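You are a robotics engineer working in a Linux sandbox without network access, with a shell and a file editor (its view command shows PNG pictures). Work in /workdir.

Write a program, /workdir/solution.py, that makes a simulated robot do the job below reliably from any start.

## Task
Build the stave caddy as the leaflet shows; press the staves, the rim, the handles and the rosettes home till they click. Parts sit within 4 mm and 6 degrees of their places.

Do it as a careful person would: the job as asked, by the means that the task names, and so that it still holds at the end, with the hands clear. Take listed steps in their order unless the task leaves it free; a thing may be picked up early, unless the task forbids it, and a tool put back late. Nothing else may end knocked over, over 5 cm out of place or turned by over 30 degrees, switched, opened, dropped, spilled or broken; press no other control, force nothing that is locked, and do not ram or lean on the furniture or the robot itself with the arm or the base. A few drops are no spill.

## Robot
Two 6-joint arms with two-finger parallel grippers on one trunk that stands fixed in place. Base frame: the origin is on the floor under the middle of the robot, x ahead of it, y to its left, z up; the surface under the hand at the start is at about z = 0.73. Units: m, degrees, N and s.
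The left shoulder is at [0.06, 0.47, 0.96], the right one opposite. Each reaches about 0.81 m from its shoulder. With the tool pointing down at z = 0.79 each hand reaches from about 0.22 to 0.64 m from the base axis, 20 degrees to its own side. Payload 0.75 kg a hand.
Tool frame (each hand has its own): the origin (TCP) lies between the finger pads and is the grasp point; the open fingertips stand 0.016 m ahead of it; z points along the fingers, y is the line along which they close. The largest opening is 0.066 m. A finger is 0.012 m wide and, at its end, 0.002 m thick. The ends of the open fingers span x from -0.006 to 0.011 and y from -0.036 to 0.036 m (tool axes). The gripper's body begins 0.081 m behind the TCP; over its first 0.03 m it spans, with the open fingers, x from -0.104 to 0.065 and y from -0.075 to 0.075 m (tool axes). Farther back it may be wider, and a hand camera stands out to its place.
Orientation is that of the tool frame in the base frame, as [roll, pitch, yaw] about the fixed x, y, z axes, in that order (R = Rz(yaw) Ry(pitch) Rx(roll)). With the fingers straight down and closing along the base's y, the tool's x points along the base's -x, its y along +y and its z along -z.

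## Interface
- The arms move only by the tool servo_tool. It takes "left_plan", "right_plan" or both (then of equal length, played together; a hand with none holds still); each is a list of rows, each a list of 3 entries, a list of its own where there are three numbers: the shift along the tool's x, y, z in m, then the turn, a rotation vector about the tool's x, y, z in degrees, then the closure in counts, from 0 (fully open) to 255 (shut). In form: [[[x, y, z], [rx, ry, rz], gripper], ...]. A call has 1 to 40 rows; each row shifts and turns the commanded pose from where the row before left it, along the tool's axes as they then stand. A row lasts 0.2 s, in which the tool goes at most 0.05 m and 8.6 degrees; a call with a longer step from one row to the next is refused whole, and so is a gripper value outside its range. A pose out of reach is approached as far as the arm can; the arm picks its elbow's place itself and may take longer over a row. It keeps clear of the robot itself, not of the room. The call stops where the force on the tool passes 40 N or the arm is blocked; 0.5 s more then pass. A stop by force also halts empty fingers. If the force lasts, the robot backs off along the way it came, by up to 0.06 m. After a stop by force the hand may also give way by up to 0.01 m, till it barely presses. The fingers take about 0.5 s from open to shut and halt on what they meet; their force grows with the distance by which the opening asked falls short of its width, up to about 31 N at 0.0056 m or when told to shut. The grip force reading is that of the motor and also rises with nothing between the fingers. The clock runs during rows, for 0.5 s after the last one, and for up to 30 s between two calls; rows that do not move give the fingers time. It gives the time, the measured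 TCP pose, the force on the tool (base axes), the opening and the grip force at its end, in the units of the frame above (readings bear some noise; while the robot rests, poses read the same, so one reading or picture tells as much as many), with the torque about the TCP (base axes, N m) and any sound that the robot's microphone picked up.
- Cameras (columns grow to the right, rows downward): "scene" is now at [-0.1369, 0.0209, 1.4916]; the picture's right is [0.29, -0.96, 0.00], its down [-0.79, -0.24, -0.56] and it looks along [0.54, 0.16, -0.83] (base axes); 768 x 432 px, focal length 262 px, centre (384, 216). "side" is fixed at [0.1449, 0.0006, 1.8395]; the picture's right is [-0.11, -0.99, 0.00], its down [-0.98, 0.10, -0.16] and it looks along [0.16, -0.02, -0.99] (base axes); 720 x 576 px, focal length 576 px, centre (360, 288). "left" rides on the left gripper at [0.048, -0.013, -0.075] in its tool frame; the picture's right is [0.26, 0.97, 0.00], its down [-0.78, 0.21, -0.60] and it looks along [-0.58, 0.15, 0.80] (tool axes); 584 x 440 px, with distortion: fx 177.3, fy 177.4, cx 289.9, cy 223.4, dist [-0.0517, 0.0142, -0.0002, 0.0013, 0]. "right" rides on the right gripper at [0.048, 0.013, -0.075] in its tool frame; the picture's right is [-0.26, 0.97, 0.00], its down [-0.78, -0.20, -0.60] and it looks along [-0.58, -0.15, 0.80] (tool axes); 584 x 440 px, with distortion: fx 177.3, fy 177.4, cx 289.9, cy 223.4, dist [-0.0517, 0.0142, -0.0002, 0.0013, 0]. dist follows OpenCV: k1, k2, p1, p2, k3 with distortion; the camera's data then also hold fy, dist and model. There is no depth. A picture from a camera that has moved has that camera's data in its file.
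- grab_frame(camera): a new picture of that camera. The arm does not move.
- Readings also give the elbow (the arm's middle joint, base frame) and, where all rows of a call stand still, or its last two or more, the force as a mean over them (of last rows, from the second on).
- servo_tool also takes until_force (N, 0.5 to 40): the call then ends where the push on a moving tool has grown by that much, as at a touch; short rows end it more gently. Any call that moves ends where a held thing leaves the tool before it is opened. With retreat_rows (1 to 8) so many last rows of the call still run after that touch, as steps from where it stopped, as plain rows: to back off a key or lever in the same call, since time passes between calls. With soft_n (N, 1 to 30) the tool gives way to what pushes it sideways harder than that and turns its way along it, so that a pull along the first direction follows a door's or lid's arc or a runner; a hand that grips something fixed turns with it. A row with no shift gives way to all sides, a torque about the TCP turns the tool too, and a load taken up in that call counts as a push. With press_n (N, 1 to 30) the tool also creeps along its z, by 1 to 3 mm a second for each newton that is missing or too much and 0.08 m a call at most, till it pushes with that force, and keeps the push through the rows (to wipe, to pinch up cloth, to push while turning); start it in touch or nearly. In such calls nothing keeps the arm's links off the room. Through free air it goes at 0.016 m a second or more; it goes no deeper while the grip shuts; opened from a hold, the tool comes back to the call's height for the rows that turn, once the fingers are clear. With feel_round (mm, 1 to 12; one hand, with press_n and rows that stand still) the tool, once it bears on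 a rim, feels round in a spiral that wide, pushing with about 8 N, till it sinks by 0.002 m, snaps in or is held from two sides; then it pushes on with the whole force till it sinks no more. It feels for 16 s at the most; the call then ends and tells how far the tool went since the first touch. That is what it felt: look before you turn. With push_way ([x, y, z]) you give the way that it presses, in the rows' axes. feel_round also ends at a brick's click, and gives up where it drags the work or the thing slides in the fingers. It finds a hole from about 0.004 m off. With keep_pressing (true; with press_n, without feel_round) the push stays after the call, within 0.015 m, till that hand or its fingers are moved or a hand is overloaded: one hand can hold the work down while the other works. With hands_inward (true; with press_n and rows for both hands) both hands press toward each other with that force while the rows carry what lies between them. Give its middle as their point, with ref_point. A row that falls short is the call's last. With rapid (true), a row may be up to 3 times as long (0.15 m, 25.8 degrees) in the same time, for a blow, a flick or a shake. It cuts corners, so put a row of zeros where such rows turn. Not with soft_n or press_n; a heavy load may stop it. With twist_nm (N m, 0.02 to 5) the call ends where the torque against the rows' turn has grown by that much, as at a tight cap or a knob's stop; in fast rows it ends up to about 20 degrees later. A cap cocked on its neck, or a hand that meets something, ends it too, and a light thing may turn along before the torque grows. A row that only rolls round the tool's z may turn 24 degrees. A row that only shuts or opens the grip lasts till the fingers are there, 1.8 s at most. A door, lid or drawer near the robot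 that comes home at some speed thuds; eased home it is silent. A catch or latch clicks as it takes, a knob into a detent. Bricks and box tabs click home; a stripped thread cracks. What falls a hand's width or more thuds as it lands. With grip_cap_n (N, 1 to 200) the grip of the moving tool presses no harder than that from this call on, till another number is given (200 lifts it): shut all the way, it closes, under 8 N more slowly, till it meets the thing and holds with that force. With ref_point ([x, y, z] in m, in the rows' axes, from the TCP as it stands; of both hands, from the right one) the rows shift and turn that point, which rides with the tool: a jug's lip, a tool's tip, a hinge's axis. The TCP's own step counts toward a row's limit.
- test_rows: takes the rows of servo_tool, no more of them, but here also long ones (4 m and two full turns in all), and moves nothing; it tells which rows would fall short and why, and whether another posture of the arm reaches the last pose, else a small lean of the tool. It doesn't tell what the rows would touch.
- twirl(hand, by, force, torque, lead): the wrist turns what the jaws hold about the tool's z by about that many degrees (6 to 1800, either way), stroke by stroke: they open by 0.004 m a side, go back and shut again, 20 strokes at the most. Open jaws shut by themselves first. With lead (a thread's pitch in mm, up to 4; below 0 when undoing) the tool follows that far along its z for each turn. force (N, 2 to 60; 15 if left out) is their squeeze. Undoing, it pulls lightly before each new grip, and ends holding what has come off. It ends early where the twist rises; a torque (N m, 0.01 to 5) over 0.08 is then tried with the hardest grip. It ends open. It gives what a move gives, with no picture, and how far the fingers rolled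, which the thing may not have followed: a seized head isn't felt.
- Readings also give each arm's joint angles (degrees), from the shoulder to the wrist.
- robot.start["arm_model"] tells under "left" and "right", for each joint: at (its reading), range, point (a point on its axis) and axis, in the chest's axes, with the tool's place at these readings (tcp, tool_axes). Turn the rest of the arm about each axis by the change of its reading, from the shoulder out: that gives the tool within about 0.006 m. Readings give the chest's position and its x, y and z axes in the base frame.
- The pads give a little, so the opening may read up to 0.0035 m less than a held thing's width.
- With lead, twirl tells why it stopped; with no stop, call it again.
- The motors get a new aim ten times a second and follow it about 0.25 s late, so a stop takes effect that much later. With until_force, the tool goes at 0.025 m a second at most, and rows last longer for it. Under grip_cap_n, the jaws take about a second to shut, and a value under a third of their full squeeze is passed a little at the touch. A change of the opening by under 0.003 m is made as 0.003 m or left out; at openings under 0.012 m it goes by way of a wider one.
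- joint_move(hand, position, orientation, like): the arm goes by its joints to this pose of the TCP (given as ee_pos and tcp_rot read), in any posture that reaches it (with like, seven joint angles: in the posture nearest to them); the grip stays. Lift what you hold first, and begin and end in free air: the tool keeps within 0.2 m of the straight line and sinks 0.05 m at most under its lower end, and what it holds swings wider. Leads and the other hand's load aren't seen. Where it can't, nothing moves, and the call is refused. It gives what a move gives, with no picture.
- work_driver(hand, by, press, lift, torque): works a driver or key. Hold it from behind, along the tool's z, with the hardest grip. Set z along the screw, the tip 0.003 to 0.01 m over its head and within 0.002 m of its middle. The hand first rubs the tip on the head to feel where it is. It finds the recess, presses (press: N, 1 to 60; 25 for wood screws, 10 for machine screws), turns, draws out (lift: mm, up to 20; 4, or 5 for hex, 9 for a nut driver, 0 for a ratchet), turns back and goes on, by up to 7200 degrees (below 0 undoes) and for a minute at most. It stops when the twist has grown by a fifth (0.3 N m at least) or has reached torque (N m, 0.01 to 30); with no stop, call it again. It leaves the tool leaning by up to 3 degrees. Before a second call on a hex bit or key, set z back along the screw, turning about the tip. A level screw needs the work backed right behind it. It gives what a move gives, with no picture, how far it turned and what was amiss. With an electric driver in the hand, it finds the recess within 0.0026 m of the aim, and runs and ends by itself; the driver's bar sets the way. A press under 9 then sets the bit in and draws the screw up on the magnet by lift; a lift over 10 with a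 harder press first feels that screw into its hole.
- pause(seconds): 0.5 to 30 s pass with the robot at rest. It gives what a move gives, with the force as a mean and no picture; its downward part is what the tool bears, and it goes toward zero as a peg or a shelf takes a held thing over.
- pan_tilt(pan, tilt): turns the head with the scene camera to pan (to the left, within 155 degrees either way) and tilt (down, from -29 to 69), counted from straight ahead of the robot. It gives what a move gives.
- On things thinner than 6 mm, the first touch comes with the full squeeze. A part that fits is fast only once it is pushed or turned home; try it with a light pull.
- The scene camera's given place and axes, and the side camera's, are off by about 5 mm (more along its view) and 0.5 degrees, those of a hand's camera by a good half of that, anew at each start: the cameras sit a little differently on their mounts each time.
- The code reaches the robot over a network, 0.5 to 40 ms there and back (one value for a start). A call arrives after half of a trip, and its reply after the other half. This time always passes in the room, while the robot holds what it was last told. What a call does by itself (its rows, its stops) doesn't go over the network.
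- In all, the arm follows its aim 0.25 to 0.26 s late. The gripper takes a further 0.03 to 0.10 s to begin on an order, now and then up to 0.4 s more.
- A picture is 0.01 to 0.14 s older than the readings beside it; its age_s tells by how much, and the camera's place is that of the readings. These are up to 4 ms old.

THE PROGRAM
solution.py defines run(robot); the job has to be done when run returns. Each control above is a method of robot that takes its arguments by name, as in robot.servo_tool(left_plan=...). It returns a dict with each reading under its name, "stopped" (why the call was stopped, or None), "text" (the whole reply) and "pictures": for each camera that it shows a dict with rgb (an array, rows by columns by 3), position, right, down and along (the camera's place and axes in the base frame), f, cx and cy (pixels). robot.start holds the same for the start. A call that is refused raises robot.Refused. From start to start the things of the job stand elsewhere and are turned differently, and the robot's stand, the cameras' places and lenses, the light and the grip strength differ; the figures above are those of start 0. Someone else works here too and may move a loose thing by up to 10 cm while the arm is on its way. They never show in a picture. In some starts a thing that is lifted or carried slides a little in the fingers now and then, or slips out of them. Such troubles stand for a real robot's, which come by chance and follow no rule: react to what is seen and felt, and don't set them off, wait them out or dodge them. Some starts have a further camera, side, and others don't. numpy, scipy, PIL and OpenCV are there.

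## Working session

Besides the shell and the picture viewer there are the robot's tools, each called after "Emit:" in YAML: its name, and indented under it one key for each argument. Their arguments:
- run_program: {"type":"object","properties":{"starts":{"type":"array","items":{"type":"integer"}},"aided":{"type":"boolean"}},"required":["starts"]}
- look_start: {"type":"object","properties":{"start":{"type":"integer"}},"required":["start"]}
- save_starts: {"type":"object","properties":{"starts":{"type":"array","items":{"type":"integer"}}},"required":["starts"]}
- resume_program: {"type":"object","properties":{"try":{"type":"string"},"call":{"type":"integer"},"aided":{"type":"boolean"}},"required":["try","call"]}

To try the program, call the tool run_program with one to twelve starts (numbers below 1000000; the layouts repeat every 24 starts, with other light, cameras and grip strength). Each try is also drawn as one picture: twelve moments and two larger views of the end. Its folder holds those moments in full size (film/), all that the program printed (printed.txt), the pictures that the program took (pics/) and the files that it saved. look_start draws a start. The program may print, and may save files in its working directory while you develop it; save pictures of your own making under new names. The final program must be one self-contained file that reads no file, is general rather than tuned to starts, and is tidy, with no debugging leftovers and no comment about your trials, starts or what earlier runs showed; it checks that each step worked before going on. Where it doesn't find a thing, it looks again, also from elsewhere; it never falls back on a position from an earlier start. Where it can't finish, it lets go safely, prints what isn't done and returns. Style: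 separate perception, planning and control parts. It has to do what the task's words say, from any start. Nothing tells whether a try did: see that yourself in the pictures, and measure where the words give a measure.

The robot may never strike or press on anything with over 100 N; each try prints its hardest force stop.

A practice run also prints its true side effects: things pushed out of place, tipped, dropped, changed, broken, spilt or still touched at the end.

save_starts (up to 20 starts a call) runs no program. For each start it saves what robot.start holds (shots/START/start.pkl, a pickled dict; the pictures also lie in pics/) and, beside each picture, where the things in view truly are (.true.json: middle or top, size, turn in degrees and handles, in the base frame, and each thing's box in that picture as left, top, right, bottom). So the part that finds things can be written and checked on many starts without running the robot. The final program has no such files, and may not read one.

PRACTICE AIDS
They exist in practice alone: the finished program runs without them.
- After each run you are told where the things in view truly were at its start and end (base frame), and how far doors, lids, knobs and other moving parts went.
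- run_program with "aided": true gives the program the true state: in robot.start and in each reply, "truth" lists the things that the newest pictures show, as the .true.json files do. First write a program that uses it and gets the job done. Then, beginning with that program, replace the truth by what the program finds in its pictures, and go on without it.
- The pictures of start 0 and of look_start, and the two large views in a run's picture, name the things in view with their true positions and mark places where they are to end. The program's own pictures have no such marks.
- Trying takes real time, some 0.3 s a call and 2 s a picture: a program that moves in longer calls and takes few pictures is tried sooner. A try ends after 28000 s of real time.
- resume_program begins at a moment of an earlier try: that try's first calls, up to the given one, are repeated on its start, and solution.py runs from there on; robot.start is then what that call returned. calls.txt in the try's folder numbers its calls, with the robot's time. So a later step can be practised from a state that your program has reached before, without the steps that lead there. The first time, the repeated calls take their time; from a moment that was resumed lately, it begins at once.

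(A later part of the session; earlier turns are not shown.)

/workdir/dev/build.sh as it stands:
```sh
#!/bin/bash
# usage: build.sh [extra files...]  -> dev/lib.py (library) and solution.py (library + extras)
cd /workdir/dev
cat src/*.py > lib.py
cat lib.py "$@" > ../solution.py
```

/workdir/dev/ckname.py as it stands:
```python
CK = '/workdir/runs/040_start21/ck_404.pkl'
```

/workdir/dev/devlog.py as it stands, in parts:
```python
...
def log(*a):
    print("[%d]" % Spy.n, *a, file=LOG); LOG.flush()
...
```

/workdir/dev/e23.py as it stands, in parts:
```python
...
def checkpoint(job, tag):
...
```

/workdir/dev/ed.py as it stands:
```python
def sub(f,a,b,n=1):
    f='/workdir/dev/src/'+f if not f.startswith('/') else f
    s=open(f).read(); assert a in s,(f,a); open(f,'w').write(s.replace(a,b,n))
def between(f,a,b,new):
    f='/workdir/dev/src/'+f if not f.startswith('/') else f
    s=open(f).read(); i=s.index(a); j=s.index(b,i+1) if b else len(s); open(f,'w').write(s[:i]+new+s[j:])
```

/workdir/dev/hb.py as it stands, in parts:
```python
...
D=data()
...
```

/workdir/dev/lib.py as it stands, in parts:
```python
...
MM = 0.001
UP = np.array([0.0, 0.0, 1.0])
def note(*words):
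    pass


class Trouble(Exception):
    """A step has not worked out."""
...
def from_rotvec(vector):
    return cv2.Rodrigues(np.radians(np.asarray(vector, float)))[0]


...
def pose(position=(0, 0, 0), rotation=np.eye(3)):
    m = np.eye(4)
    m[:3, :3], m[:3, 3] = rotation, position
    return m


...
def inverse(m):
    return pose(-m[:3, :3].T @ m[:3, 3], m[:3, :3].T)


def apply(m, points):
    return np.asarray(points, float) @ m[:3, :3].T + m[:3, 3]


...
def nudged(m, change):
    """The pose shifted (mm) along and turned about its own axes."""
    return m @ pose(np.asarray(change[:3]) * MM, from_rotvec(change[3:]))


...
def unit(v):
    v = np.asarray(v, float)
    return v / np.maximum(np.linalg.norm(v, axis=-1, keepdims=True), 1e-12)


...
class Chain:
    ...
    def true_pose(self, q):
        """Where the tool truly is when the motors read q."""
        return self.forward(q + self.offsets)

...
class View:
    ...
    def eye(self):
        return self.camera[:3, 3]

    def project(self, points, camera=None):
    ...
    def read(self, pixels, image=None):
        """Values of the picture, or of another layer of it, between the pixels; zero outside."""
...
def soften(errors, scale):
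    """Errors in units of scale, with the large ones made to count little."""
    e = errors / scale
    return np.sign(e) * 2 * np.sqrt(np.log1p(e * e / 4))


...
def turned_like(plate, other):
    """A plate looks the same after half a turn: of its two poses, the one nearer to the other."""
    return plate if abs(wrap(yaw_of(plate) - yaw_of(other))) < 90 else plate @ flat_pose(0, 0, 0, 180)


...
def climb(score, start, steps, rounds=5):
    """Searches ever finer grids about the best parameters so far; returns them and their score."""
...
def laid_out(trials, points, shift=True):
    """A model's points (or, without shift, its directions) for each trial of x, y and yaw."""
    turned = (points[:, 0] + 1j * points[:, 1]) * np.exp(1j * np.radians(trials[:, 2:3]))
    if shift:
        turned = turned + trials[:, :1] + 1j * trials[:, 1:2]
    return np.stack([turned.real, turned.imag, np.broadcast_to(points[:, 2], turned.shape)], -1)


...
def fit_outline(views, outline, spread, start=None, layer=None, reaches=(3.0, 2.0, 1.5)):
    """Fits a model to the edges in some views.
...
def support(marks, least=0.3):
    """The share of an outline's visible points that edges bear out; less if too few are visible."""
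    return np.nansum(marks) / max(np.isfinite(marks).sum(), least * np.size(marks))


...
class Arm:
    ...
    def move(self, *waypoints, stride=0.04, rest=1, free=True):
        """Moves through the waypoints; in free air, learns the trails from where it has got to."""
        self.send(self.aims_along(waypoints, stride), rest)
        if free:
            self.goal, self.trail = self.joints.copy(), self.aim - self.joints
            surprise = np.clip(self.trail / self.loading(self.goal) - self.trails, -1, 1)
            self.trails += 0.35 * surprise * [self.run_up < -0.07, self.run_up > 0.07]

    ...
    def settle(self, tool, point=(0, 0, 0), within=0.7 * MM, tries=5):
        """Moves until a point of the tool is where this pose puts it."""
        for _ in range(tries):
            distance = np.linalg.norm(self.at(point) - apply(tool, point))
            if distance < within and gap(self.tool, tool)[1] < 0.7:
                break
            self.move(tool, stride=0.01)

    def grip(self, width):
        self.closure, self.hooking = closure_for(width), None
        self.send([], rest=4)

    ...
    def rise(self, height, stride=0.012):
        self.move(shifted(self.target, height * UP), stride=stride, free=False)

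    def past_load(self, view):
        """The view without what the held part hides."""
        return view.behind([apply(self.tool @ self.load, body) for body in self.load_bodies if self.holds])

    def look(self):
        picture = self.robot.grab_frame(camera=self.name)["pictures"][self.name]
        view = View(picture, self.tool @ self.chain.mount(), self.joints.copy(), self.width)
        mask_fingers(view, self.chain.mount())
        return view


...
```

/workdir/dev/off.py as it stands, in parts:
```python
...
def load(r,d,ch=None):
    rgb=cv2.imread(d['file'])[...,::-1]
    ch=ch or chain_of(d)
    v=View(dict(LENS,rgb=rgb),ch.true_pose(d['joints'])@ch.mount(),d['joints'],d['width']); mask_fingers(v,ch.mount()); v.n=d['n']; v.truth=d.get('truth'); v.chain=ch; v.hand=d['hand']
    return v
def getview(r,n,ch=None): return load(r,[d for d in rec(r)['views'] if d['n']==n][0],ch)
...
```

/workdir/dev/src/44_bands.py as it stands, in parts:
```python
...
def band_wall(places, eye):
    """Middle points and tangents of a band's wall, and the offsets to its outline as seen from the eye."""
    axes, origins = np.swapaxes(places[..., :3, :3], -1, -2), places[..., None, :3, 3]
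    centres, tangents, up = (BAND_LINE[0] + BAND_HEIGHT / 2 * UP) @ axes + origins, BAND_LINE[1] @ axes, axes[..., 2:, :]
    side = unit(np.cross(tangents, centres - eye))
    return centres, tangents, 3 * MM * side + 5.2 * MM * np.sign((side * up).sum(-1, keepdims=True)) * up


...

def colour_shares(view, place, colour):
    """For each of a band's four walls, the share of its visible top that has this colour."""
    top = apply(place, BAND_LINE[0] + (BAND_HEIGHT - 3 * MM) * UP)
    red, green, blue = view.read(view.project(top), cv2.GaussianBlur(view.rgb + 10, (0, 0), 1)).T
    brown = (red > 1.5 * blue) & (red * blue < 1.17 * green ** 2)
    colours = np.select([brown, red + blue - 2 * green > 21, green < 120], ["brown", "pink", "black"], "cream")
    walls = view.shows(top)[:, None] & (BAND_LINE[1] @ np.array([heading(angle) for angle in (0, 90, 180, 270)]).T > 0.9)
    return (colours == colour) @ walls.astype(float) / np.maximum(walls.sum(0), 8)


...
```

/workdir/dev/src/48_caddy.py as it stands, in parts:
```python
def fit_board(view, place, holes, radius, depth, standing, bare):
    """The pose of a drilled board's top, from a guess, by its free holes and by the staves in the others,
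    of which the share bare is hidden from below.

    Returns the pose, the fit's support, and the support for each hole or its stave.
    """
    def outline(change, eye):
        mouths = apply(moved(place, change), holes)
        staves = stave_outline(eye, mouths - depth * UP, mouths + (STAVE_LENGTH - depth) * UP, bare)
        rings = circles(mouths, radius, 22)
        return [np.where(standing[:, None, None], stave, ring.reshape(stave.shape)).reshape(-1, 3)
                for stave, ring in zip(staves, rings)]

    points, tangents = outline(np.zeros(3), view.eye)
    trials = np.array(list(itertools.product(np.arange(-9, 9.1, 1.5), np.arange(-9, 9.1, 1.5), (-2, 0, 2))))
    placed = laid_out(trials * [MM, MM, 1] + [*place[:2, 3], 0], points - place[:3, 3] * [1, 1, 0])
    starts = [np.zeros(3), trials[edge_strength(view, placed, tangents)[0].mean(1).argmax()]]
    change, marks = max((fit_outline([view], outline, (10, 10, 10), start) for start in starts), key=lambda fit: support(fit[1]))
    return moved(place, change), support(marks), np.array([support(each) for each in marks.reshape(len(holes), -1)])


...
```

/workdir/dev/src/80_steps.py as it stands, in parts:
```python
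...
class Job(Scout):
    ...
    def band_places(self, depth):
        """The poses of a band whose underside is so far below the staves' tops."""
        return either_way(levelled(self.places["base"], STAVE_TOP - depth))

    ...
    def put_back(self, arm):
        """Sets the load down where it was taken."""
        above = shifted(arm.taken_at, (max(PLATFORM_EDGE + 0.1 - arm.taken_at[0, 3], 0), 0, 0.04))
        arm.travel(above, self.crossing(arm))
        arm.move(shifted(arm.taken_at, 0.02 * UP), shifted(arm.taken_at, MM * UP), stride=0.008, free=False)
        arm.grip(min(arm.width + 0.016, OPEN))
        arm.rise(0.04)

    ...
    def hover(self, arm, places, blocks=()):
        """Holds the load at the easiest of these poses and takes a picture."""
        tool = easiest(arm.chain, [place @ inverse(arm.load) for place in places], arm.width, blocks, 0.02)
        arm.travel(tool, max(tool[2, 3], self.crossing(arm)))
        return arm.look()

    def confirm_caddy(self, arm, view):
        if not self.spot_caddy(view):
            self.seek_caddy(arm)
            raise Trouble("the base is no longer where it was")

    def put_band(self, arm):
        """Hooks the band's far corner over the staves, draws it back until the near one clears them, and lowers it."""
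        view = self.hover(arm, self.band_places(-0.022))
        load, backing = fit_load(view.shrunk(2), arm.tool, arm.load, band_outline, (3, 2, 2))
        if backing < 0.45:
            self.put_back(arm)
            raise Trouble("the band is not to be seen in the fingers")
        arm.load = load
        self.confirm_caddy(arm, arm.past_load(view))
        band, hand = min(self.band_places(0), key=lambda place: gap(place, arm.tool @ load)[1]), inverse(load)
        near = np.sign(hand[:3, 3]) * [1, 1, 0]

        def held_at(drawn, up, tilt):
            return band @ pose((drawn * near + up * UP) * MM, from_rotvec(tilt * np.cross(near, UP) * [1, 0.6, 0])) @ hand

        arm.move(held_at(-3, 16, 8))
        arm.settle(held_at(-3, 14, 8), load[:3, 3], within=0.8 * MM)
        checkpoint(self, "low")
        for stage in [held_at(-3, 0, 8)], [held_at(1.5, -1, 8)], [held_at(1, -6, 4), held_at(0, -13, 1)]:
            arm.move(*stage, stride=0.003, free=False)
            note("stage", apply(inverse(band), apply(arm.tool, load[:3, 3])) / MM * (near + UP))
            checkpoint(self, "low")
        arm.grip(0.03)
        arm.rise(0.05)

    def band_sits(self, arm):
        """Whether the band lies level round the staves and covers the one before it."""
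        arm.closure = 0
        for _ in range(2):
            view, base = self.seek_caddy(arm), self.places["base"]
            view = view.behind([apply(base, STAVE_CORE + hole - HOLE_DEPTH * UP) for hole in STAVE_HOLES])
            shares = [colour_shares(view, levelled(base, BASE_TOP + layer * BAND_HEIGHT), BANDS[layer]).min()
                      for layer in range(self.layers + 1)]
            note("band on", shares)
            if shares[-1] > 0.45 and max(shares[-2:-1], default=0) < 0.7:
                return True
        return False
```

```bash
cd /workdir/dev; python - <<'E'
from ed import *
sub('44_bands.py','def colour_shares','''def band_contrast(view, places):
    """How clearly the colour changes across the outline of a band at each of these poses (0 to 1)."""
    if "hue" not in view.cache:
        light = cv2.GaussianBlur(np.log(view.rgb + 25), (0, 0), 1.0)
        view.cache["hue"] = 4 * light - 3.7 * light.mean(2, keepdims=True)
    centres, tangents, offsets = band_wall(places, view.eye)
    across = 1.5 * MM * unit(np.cross(tangents, np.cross(offsets, tangents)))
    pixels = view.project(centres + np.multiply.outer([1, -1], [offsets - across, offsets + across]))
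    hues, shown = view.read(pixels, view.cache["hue"]), (view.read(pixels, view.free) > 0.99).all(1)
    changes = ndimage.uniform_filter1d((hues[:, 0] - hues[:, 1]) * shown[..., None], 5, axis=-2, mode="wrap")
    contrast = np.linalg.norm(changes, axis=-1)
    return (contrast / (contrast + 0.15) * shown).sum((0, -1)) / np.maximum(shown.sum((0, -1)), 0.6 * shown.shape[-1])


def sight_held_band(views, tools, load):
    """The pose in the tool frame of a band that may have slid or swung in the fingers, and its contrast."""
    def slid(trial):
        return nudged(np.eye(4), (trial[0], 0, trial[1], trial[3], trial[2], 0))

    def score(trials):
        loads = np.array([slid(trial) for trial in trials]) @ np.diag([1, 0.985, 1, 1]) @ load
        contrast = np.mean([band_contrast(view, tool @ loads) for view, tool in zip(views, tools)], 0)
        return contrast - 0.008 * (soften(trials / (5, 1.5, 2, 0.7), 1) ** 2).sum(1)

    trials = np.array(list(itertools.product(np.arange(-9.6, 9.7, 1.6), (-3, 0, 3, 6), range(-15, 16, 3), [0])))
    best, contrast = climb(score, trials[score(trials).argmax()], (1, 2, 2, 1))
    note("held band", best, contrast)
    return slid(best) @ load, contrast


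def colour_shares''')
sub('48_caddy.py','''    trials = np.array(list(itertools.product(np.arange(-9, 9.1, 1.5), np.arange(-9, 9.1, 1.5), (-2, 0, 2))))
    placed = laid_out(trials * [MM, MM, 1]''','''    trials = np.array(list(itertools.product(np.arange(-9, 9.1, 1.5), np.arange(-9, 9.1, 1.5), (-2, 0, 2), [0])))
    placed = laid_out(trials[:, :3] * [MM, MM, 1]''')
sub('48_caddy.py','starts = [np.zeros(3), trials','starts = [np.zeros(4), trials')
between('48_caddy.py','    change, marks = max((fit_outline','    return moved','''    spread = (10, 10, 10, 2 if standing.all() else 0.01)
    change, marks = max((fit_outline([view], outline, spread, start) for start in starts), key=lambda fit: support(fit[1]))
''')
between('80_steps.py','    def put_band','    def band_sits','''    def put_band(self, arm):
        """Hooks the band's far corner over the staves, draws it back until the near one clears them, and lowers it."""
        views, tools, taken = [], [], arm.load
        near = np.sign(inverse(taken)[:3, 3]) * [1, 1, 0]

        def sight(view):
            views.append(view)
            tools.append(arm.tool)
            arm.load, contrast = sight_held_band(views, tools, taken)
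            if contrast < 0.45:
                self.put_back(arm)
                raise Trouble("the band is not to be seen in the fingers")
            self.confirm_caddy(arm, arm.past_load(view))

        def held_at(drawn, up, tilt):
            band = turned_like(self.band_places(0)[0], arm.tool @ arm.load)
            turn = from_rotvec(tilt * np.cross(near, UP) * [1, 0.6, 0])
            return band @ pose((drawn * near + up * UP) * MM, turn) @ inverse(arm.load)

        sight(self.hover(arm, self.band_places(-0.035)))
        arm.move(held_at(-3, 18, 8))
        sight(arm.look())
        arm.settle(held_at(-3, 13, 8), arm.load[:3, 3], within=0.8 * MM)
        checkpoint(self, "low")
        for stage in [held_at(-3, 0, 8)], [held_at(1.5, -1, 8)], [held_at(1, -6, 4), held_at(0, -13, 1)]:
            arm.move(*stage, stride=0.003, free=False)
            note("stage", apply(inverse(held_at(0, 0, 0) @ arm.load), apply(arm.tool, arm.load[:3, 3])) / MM * (near + UP))
            checkpoint(self, "low")
        arm.grip(0.03)
        arm.rise(0.05)

''')
E
./build.sh; cat > h9.py <<'E'
from hb import *
E=[];N=[]
for d in D:
    L,c=sight_held_band([d['v']],[d['T']],np.diag([1,d['sq'],1,1])@d['load'])
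    L=L@inverse(d['load'])@np.eye(4); 
    M=sight_held_band([d['v']],[d['T']],np.diag([1,d['sq'],1,1])@d['load'])[0]@np.linalg.inv(np.diag([1,d['sq'],1,1])@d['load'])
    E.append(np.r_[(apply(M@d['load'],0.009*UP)-d['centre'])/MM,c])
E=np.array(E); print(E.mean(0),E.std(0),np.abs(E).max(0),E[:,3].min())
# no band in the fingers
for r,n in (('043_start22',484),('043_start22',486),('045',444),('045',471),('045',505),('043_start2',420)):
    v=getview(r,n); print(r,n,[round(sight_held_band([v],[v.chain.true_pose(v.joints)],d['load'])[1],2) for d in (D[0],D[1],D[6])])
E
python h9.py
```

```text
[ 0.11 -0.35  0.86  0.73] [0.54 1.   1.62 0.07] [1.19 3.6  4.54 0.82] 0.5678277557687256
043_start22 484 [np.float64(0.34), np.float64(0.38), np.float64(0.31)]
043_start22 486 [np.float64(0.32), np.float64(0.35), np.float64(0.3)]
045 444 [np.float64(0.3), np.float64(0.36), np.float64(0.32)]
045 471 [np.float64(0.29), np.float64(0.29), np.float64(0.3)]
045 505 [np.float64(0.31), np.float64(0.3), np.float64(0.33)]
043_start2 420 [np.float64(0.34), np.float64(0.32), np.float64(0.36)]
```

```bash
cd /workdir/dev; wc -l src/*; cat build.sh res.sh; ls; ls ../runs | tail -30
```

```text
   121 src/00_head.py
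    51 src/05_kit.py
    80 src/10_robot.py
   190 src/20_view.py
   105 src/30_holes.py
    39 src/35_calib.py
   196 src/40_edges.py
    23 src/41_table.py
    83 src/42_staves.py
    47 src/43_pad.py
   132 src/44_bands.py
    51 src/46_rim.py
    83 src/47_handle.py
    36 src/48_caddy.py
   217 src/50_control.py
   214 src/60_plan.py
   262 src/70_job.py
   377 src/80_steps.py
   177 src/82_top.py
    16 src/90_run.py
  2500 total
#!/bin/bash
# usage: build.sh [extra files...]  -> dev/lib.py (library) and solution.py (library + extras)
cd /workdir/dev
cat src/*.py > lib.py
cat lib.py "$@" > ../solution.py
#!/bin/bash
# usage: res.sh RUN CALL script -> builds a solution that resumes from that checkpoint
cd /workdir/dev; echo "CK = '/workdir/runs/$1/ck_$2.pkl'" > ckname.py; ls /workdir/runs/$1/ck_$2.pkl >/dev/null && ./build.sh devlog.py ckname.py $3 && python -c "import lib"
an2.py
an3.py
an4.py
an5.py
an6.py
an7.py
an8.py
an9.py
b1.pkl
b1.py
b2.pkl
b2.py
b3.py
b4.pkl
b4.py
b4.txt
b5.py
b6.py
b7.py
build.sh
cal1.pkl
cal1.py
cal2.py
cal3.pkl
cal3.py
cal4.py
ch_006_start0.pkl
ch_006_start3.pkl
ckname.py
devlog.py
e1.py
e10.py
e11.py
e12.py
e13.py
e14.py
e15.py
e16.py
e2.py
e20.py
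e21.py
e22.py
e23.py
e3.py
e4.py
e5.py
e6.py
e7.py
e8.py
e9.py
ed.py
fing.pkl
fing.py
fing2.py
geo.py
h1.py
h2.py
h3.py
h4.py
h5.py
h6.py
h7.py
h8.py
h9.py
hb.pkl
hb.py
k1.py
lib.py
m1.py
m2.py
m3.py
m4.py
m5.py
m6.py
m7.py
mont.py
off.py
p1.py
plot.py
q.py
r1.py
r2.pkl
r2.py
r3.py
r4.py
r5.py
res.sh
s1.pkl
s1.py
s2.py
s3.py
s4.py
src
t1.py
t2.py
t3.py
t4.py
t5.py
t6.py
t7.py
t8.py
tb.py
views.py
vp.py
x2.py
x_base.py
035_start5
035_start6
035_start7
035_start8
036_start5
037_start5
038_start5
039_start5
040_start12
040_start13
040_start15
040_start16
040_start18
040_start19
040_start20
040_start21
041_start21
042_start21
043_start0
043_start1
043_start12
043_start16
043_start18
043_start2
043_start22
043_start3
043_start4
043_start7
044_start21
045_start21
```

```bash
cd /workdir/dev; cat src/00_head.py src/05_kit.py src/10_robot.py src/20_view.py
```

```text
"""Builds the stave caddy: pad, ten staves, four bands, rim, two handles and two rosettes.

Sections: geometry, kit and robot data, perception, control, planning, the job.
Lengths are in metres, angles in degrees, poses are 4 x 4 matrices in the base frame.
"""
import contextlib
import copy
import functools
import itertools

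import cv2
import numpy as np
from scipy import ndimage
from scipy.optimize import least_squares
from scipy.spatial.transform import Rotation

MM = 0.001
UP = np.array([0.0, 0.0, 1.0])


def note(*words):
    pass


class Trouble(Exception):
    """A step has not worked out."""


# ======================================================================================
# Geometry
# ======================================================================================

def spin(axis, angle):
    """Rotation matrix about the x (0), y (1) or z (2) axis."""
    c, s = np.cos(np.radians(angle)), np.sin(np.radians(angle))
    i, j = (axis + 1) % 3, (axis + 2) % 3
    m = np.eye(3)
    m[i, i], m[i, j], m[j, i], m[j, j] = c, -s, s, c
    return m


def from_rotvec(vector):
    return cv2.Rodrigues(np.radians(np.asarray(vector, float)))[0]


def to_rotvec(matrix):
    return Rotation.from_matrix(matrix).as_rotvec(degrees=True)


def turn_onto(a, b):
    """The shortest rotation that takes one direction to another."""
    axis = np.cross(a, b)
    return from_rotvec(unit(axis) * np.degrees(np.arctan2(np.linalg.norm(axis), np.dot(a, b))))


def pose(position=(0, 0, 0), rotation=np.eye(3)):
    m = np.eye(4)
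    m[:3, :3], m[:3, 3] = rotation, position
    return m


def flat_pose(x, y, z, yaw):
    return pose((x, y, z), spin(2, yaw))


def inverse(m):
    return pose(-m[:3, :3].T @ m[:3, 3], m[:3, :3].T)


def apply(m, points):
    return np.asarray(points, float) @ m[:3, :3].T + m[:3, 3]


def shifted(m, shift):
    return pose(m[:3, 3] + shift, m[:3, :3])


def nudged(m, change):
    """The pose shifted (mm) along and turned about its own axes."""
    return m @ pose(np.asarray(change[:3]) * MM, from_rotvec(change[3:]))


def blend(a, b, share):
    turn = from_rotvec(share * to_rotvec(a[:3, :3].T @ b[:3, :3]))
    return pose(a[:3, 3] + share * (b[:3, 3] - a[:3, 3]), a[:3, :3] @ turn)


def gap(a, b):
    """Distance and angle between two poses."""
    return np.linalg.norm(a[:3, 3] - b[:3, 3]), np.linalg.norm(to_rotvec(a[:3, :3].T @ b[:3, :3]))


def unit(v):
    v = np.asarray(v, float)
    return v / np.maximum(np.linalg.norm(v, axis=-1, keepdims=True), 1e-12)


def bearing(v):
    return np.degrees(np.arctan2(v[1], v[0]))


def heading(angle):
    return spin(2, angle)[:, 0]


def yaw_of(m):
    return bearing(m[:3, 0])


def tilt_of(m):
    return np.degrees(np.arccos(np.clip(m[2, 2], -1, 1)))


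def wrap(angle, period=360.0):
    return (angle + period / 2) % period - period / 2


def hand_down(yaw, lean=0.0, lean_to=None):
    """Tool rotation with the camera facing along yaw and the fingers leaning towards lean_to."""
    across = heading((yaw if lean_to is None else lean_to) - 90)
    return from_rotvec(lean * across) @ spin(2, yaw) @ np.diag([-1.0, 1.0, -1.0])


# ======================================================================================
# The kit, as the leaflet shows it
# ======================================================================================

def rectangle(x, y, z=0.0):
    return np.array([(x, y, z), (-x, y, z), (-x, -y, z), (x, -y, z)], float) * MM


def cuboid(x, y, low, high, middle=(0, 0)):
    return np.vstack([rectangle(x, y, low), rectangle(x, y, high)]) + np.array([*middle, 0]) * MM


def frame(x, y, inner_x, inner_y, height):
    """The corners of a frame's four bars."""
    return [bar for side in (-1, 1) for bar in (cuboid(x, (y - inner_y) / 2, 0, height, (0, side * (y + inner_y) / 2)),
                                                cuboid((x - inner_x) / 2, y, 0, height, (side * (x + inner_x) / 2, 0)))]


TABLE, TRAY = 0.730, 0.738
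BASE_HALF, BASE_TOP = (68 * MM, 52 * MM), 0.748
STAVE_HOLES = np.vstack([rectangle(36, 38), rectangle(54, 18), rectangle(0, 38)[::2]])
HOLE_RADIUS, HOLE_DEPTH = 4.65 * MM, 12 * MM
PAD_HALF, PAD_THICKNESS, PAD_ROUNDING = (46 * MM, 29 * MM), 14 * MM, 2.5 * MM
PAD_BODY = cuboid(46, 29, 0, 13)
STAVE_LENGTH, STAVE_RADIUS, STAVE_END_RADIUS, STAVE_TAPER = 96 * MM, 4.5 * MM, 3 * MM, 3 * MM
STAVE_TOP = BASE_TOP - HOLE_DEPTH + STAVE_LENGTH
STAVE_BODY, STAVE_CORE = cuboid(7, 7, -2, 96), cuboid(4.7, 4.7, 12, 96)
BANDS = ["black", "cream", "pink", "brown"]
BAND_HALF, BAND_CORNER, BAND_WALL, BAND_HEIGHT = (64 * MM, 48 * MM), 12 * MM, 7 * MM, 18 * MM
BAND_BODY = frame(68, 52, 60, 44, 18)
HANDLE_HOLES = rectangle(54, 34)
ROSETTE_HOLES = rectangle(18, 38)[1::2]
RIM_HOLES = np.vstack([STAVE_HOLES, HANDLE_HOLES, ROSETTE_HOLES])
RIM_THICKNESS, RIM_WINDOW = 12 * MM, (44.5 * MM, 29.5 * MM)
RIM_BODY = [bar - RIM_THICKNESS * UP for bar in frame(68, 52, 44, 29, 12)]
HANDLE_CORNERS = np.array([(39.8, 0, 3.3), (30.8, 0, 39), (-30.8, 0, 39), (-39.8, 0, 3.3)]) * MM
HANDLE_RADIUS, HANDLE_PEG, HANDLE_TOP = 4.2 * MM, 9 * MM, 43 * MM
HANDLE_BODY = np.vstack([rectangle(46, 6, -2), rectangle(36, 6, 45)])
HANDLE_SEATS = [flat_pose(x * MM, 0, 0, 90) for x in (54, -54)]
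# A rosette's heights are counted from the end of its pin.
ROSETTE_RADIUS, ROSETTE_PIN, ROSETTE_FACE = 15 * MM, 10 * MM, 18 * MM
HEART_RADIUS, HEART_TOP = 7.1 * MM, 22 * MM
ROSETTE_BODY = cuboid(16, 16, 10, 23)

# The right tray's fixed racks, in the frame of the stave rack.
RACK_PLACES = np.array([(x, y, 0) for x in (-22.5, 22.5) for y in (100, 50, 0, -50, -100)]) * MM
HANDLE_RACK, ROSETTE_RACK = flat_pose(-0.103, 0.082, 0, 0), flat_pose(-0.114, -0.0675, 0, 0)
HANDLE_SLOTS = [HANDLE_RACK @ flat_pose(0, y * MM, 12 * MM, 0) for y in (28, -28)]
RACK_HEIGHT, RACK_HOLE_RADIUS, TRAY_MIDDLE = 14 * MM, 5.1 * MM, (-0.116, 0, 0)

# ======================================================================================
# Kinematics
# ======================================================================================

UPPER_ARM, FOREARM, HAND = np.array([0.06, 0.0, 0.3]), 0.3, 0.1995
FLANGE = np.array([[0.0, 0.0, 1.0], [0.0, 1.0, 0.0], [-1.0, 0.0, 0.0]])
JOINT_LOW = np.array([-150.0, -60.0, 30.0, -80.0, 8.0, -168.0])
JOINT_HIGH = np.array([150.0, 67.0, 160.0, 80.0, 120.0, 168.0])


class Chain:
    """One arm's links, with the offsets of its joints and the mount of its camera."""

    def __init__(self, name):
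        self.side = 1.0 if name == "right" else -1.0
        self.shoulder = np.array([0.06, -0.47 * self.side, 0.96])
        place = np.array([0.0483, 0.0128 * self.side, -0.0742])
        along = unit([-0.5768, -0.1528 * self.side, 0.8025])
        right = unit(np.cross(UP, along)) * -1.0
        self.nominal_mount = pose(place, np.column_stack([right, np.cross(along, right), along]))
        self.offsets = np.zeros(6)
        self.mount_error = np.zeros(6)

    def mount(self, error=None):
        """The camera's pose in the tool frame."""
        error = self.mount_error if error is None else error
        nominal = self.nominal_mount
        return pose(nominal[:3, 3] + error[:3] * MM, nominal[:3, :3] @ from_rotvec(error[3:]))

    def links(self, q):
        """Tool pose, and a point and the direction of each joint's axis."""
        s = self.side
        waist = spin(2, s * q[0])
        elbow = self.shoulder + waist @ spin(1, q[1]) @ UPPER_ARM
        fore = waist @ spin(1, q[1] + q[2] - 90)
        wrist = elbow + FOREARM * fore[:, 0]
        rolled = fore @ spin(0, s * q[3])
        hand = rolled @ spin(1, q[4]) @ spin(0, s * q[5])
        points = np.array([self.shoulder, self.shoulder, elbow, elbow, wrist, wrist])
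        axes = np.array([s * UP, waist[:, 1], waist[:, 1], s * fore[:, 0], rolled[:, 1], s * hand[:, 0]])
        return pose(wrist + HAND * hand[:, 0], hand @ FLANGE), points, axes

    def forward(self, q):
        return self.links(q)[0]

    def levers(self, q, point):
        """Speed of a point that rides with the tool, per radian of each joint (6 x 3)."""
        _, points, axes = self.links(q)
        return np.cross(axes, point - points)

    def solve(self, tool):
        """Joint angles for a tool pose, elbow up; a pose beyond the reach is drawn in towards the shoulder."""
        s = self.side
        w = tool[:3, 3] - HAND * tool[:3, 2] - self.shoulder
        upper = np.linalg.norm(UPPER_ARM)
        crank = np.degrees(np.arctan2(UPPER_ARM[0], UPPER_ARM[2]))
        span = np.clip(np.linalg.norm(w), 0.05, upper + FOREARM - 3 * MM)
        lift = np.degrees(np.arccos((upper ** 2 + span ** 2 - FOREARM ** 2) / (2 * upper * span)))
        bend = np.degrees(np.arccos((span ** 2 - upper ** 2 - FOREARM ** 2) / (2 * upper * FOREARM)))
        q1 = np.degrees(np.arctan2(np.hypot(w[0], w[1]), w[2])) - lift - crank
        q2 = bend + crank
        m = (spin(2, bearing(w)) @ spin(1, q1 + q2 - 90)).T @ tool[:3, :3] @ FLANGE.T
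        wrist = np.degrees([s * np.arctan2(m[1, 0], -m[2, 0]), np.arccos(np.clip(m[0, 0], -1, 1)),
                            s * np.arctan2(m[0, 1], m[0, 2])])
        return np.array([s * bearing(w), q1, q2, *wrist])

    def true_pose(self, q):
        """Where the tool truly is when the motors read q."""
        return self.forward(q + self.offsets)

    def joints_for(self, tool):
        """What the motors read when the tool truly is at this pose."""
        return self.solve(tool) - self.offsets

    def margin(self, tool):
        """Degrees between a pose and the nearest end of a joint's useful range."""
        q = self.joints_for(tool)
        return min((q - JOINT_LOW).min(), (JOINT_HIGH - q).min())


# ======================================================================================
# Perception: pictures
# ======================================================================================

class View:
    """A picture with its lens and the pose of its camera."""

    def __init__(self, picture, camera=None, joints=None, width=None):
        self.rgb = np.asarray(picture["rgb"], np.float32)
        self.focal = np.array([picture["f"], picture.get("fy", picture["f"])], float)
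        self.centre = np.array([picture["cx"], picture["cy"]], float)
        self.dist = np.array(picture.get("dist", np.zeros(5)), float)
        if camera is None:
            axes = np.column_stack([picture["right"], picture["down"], picture["along"]])
            camera = pose(picture["position"], Rotation.from_matrix(axes).as_matrix())
        self.camera, self.joints, self.width = camera, joints, width
        self.free = np.ones(self.rgb.shape[:2], np.float32)
        self.cache = {}

    @property
    def eye(self):
        return self.camera[:3, 3]

    def project(self, points, camera=None):
        camera = self.camera if camera is None else camera
        p = (np.asarray(points) - camera[:3, 3]) @ camera[:3, :3]
        depth = np.maximum(p[..., 2], 1e-4)
        x, y = p[..., 0] / depth, p[..., 1] / depth
        k1, k2, p1, p2, _ = self.dist
        r2 = np.minimum(x * x + y * y, 6.0)
        k = 1 + k1 * r2 + k2 * r2 * r2
        u = x * k + 2 * p1 * x * y + p2 * (r2 + 2 * x * x)
        v = y * k + p1 * (r2 + 2 * y * y) + 2 * p2 * x * y
        return np.stack([u, v], -1) * self.focal + self.centre

    def rays(self, pixels):
        matrix = np.array([[self.focal[0], 0, self.centre[0]], [0, self.focal[1], self.centre[1]], [0, 0, 1]])
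        pixels = np.asarray(pixels, float)
        flat = cv2.undistortPoints(pixels.reshape(-1, 1, 2), matrix, self.dist)[:, 0]
        rays = unit(np.column_stack([flat, np.ones(len(flat))])) @ self.camera[:3, :3].T
        return rays.reshape(pixels.shape[:-1] + (3,))

    def on_level(self, pixels, z):
        """The points at height z that these pixels show."""
        rays = self.rays(pixels)
        return self.eye + rays * ((z - self.eye[2]) / np.minimum(rays[..., 2], -1e-3))[..., None]

    def read(self, pixels, image=None):
        """Values of the picture, or of another layer of it, between the pixels; zero outside."""
        pixels = np.asarray(pixels)
        count = pixels.size // 2
        flat = np.zeros((-(-count // 1024) * 1024, 2), np.float32)
        flat[:count] = np.clip(pixels.reshape(-1, 2), -1e4, 1e4)
        image = self.rgb if image is None else image
        values = cv2.remap(image, flat.reshape(-1, 1024, 2), None, cv2.INTER_LINEAR)
        return values.reshape((-1,) + image.shape[2:])[:count].reshape(pixels.shape[:-1] + image.shape[2:])

    def shows(self, points):
        """Which points lie in the picture and clear of the fingers."""
        return self.read(self.project(points), self.free) > 0.99

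    def hide(self, corners, camera=None):
        """Marks what a convex body with these corners hides; its part behind the lens is cut off."""
        camera = self.camera if camera is None else camera
        depth = (corners - camera[:3, 3]) @ camera[:3, 2] - 2 * MM
        cuts = [corners[a] + (corners[b] - corners[a]) * depth[a] / (depth[a] - depth[b])
                for a in np.flatnonzero(depth > 0) for b in np.flatnonzero(depth <= 0)]
        if depth.max() > 0:
            pixels = self.project(np.vstack([corners[depth > 0], *cuts]), camera)
            cv2.fillConvexPoly(self.free, cv2.convexHull(np.round(pixels).astype(np.int32)), 0)

    def shrunk(self, factor):
        """A coarser copy of the view, in which the grain of a near thing no longer shows."""
        view = copy.copy(self)
        view.rgb, view.free = (cv2.resize(layer, None, fx=1 / factor, fy=1 / factor, interpolation=cv2.INTER_AREA)
                               for layer in (self.rgb, self.free))
        view.focal, view.centre, view.cache = self.focal / factor, (self.centre + 0.5) / factor - 0.5, {}
        return view

    def riding_with(self, other):
        """A copy of the view for looking at what is held: nothing is hidden, and its camera is where the other's is."""
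        view = copy.copy(self)
        view.free, view.camera = np.ones_like(self.free), other.camera
        return view

    def behind(self, bodies):
        """A copy of the view in which these convex bodies hide what lies behind them."""
        view = copy.copy(self)
        view.free = self.free.copy()
        for corners in bodies:
            view.hide(corners)
        return view


def gauss_newton(residuals, start, rounds=6, step=1e-3):
    """Least squares for small, well-scaled problems."""
    x = np.array(start, float)
    for _ in range(rounds):
        r = residuals(x)
        jacobian = np.column_stack([(residuals(x + step * e) - r) / step for e in np.eye(len(x))])
        change = np.linalg.lstsq(jacobian, -r, rcond=None)[0]
        x += change
        if np.abs(change).max() < 2e-3:
            break
    return x


def soften(errors, scale):
    """Errors in units of scale, with the large ones made to count little."""
    e = errors / scale
    return np.sign(e) * 2 * np.sqrt(np.log1p(e * e / 4))


# ======================================================================================
# Perception: the hand's own fingers
# ======================================================================================

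# Outline edges of the finger on the tool's +y side, from its inner face (mm), the side on
# which the background lies, and the number of points to check on each.
FINGER_EDGES = [((9.36, 5.30, 9.38), (16.54, 20.48, -26.12), 1, 12),
                ((2.68, 0.08, 16.89), (-2.10, 0.08, 16.43), -1, 5),
                ((-5.12, 0.93, 7.83), (-23.49, 6.00, -43.57), -1, 14)]
FINGER_HULLS = [[(7.5, 0, 18), (7.5, 3, 18), (-6, 0, 18), (-6, 3, 18), (18, 23, -28), (18, 4, -28),
                 (-30, 6, -58), (-30, 30, -58)],
                [(19, 4, -28), (19, 24, -28), (25, 6, -37), (25, 28, -37), (27, 6, -48), (27, 30, -48),
                 (-30, 6, -58), (-30, 45, -58), (25, 6, -68), (25, 45, -68)]]
MOUNT_SPREAD = np.array([3.0, 3.0, 3.0, 0.3, 0.3, 0.3])


def finger_outline(view, mount, shifts=np.zeros(3)):
    """Pixels on the outline of both fingers, and the normals that point to the background."""
    pixels, normals = [], []
    for side in (-1, 1):
        for a, b, outward, count in FINGER_EDGES:
            points = (np.linspace(a, b, count) * MM + [0, view.width / 2, 0]) * [1, side, 1]
            u = view.project(points - shifts[..., None, :], mount)
            t = unit(np.gradient(u, axis=-2))
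            pixels.append(u)
            normals.append(t[..., ::-1] * [1, -1] * outward * side)
    return np.concatenate(pixels, -2), np.concatenate(normals, -2)


def mask_fingers(view, mount):
    """Marks what the fingers and the gripper's body hide."""
    for side, hull in itertools.product((-1, 1), FINGER_HULLS):
        view.hide((np.array(hull) * MM + [0, view.width / 2, 0]) * [1, side, 1], mount)
    view.free[345:] = 0
    view.free = cv2.erode(view.free, np.ones((3, 3), np.uint8))


def sight_fingers(chain, views):
    """The mount error that the open fingers show, and their measured outline."""
    view = views[0]
    light = np.mean([v.rgb.max(2) for v in views], axis=0)
    shifts = np.array(list(itertools.product(range(-11, 12), repeat=3)), float)
    u, n = finger_outline(view, chain.nominal_mount, shifts * MM)
    outside = np.minimum(view.read(u + 1.5 * n, light), view.read(u + 5 * n, light))
    scores = np.clip(outside - view.read(u - 1.5 * n, light), -60, 90).sum(1)
    fits = []
    for _ in range(4):
        best = shifts[scores.argmax()]
        scores[np.linalg.norm(shifts - best, axis=1) < 4] = -np.inf
        error = np.r_[best, 0, 0, 0]
        for reach in (2.5, 1.5, 1.0):
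            outline = trace_fingers(view, chain.mount(error), light, reach)
            error = gauss_newton(lambda e: np.r_[finger_errors(chain, outline, e), e / MOUNT_SPREAD], error, 3)
        close = np.abs(finger_errors(chain, outline, error)) < 1.5
        fits.append((outline[2][close].sum(), error, outline))
    return max(fits, key=lambda f: f[0])[1:]


def trace_fingers(view, mount, light, reach):
    """The dark-to-light edges next to the expected outline, and a weight for each."""
    u, n = finger_outline(view, mount)
    steps = np.arange(-reach - 2, reach + 2.01, 0.25)
    profiles = view.read(u[:, None] + n[:, None] * steps[:, None], light)
    first = (profiles[:, 12:-4] - profiles[:, 4:-12]).argmax(1)
    windows = np.array([p[k:k + 17] for p, k in zip(profiles, first)])
    low, high = windows[:, :2].mean(1), windows[:, -2:].mean(1)
    share = np.clip((high[:, None] - windows) / np.maximum(high - low, 1)[:, None], 0, 1)
    edge = u + n * (steps[first] + 0.25 * (share.sum(1) - 0.5))[:, None]
    return view, edge, np.clip((high - low - 25) / 40, 0, 1)


def finger_errors(chain, outline, mount_error):
    view, edge, weight = outline
    u, n = finger_outline(view, chain.mount(mount_error))
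    return soften(((edge - u) * n).sum(1), 0.25) * weight
```

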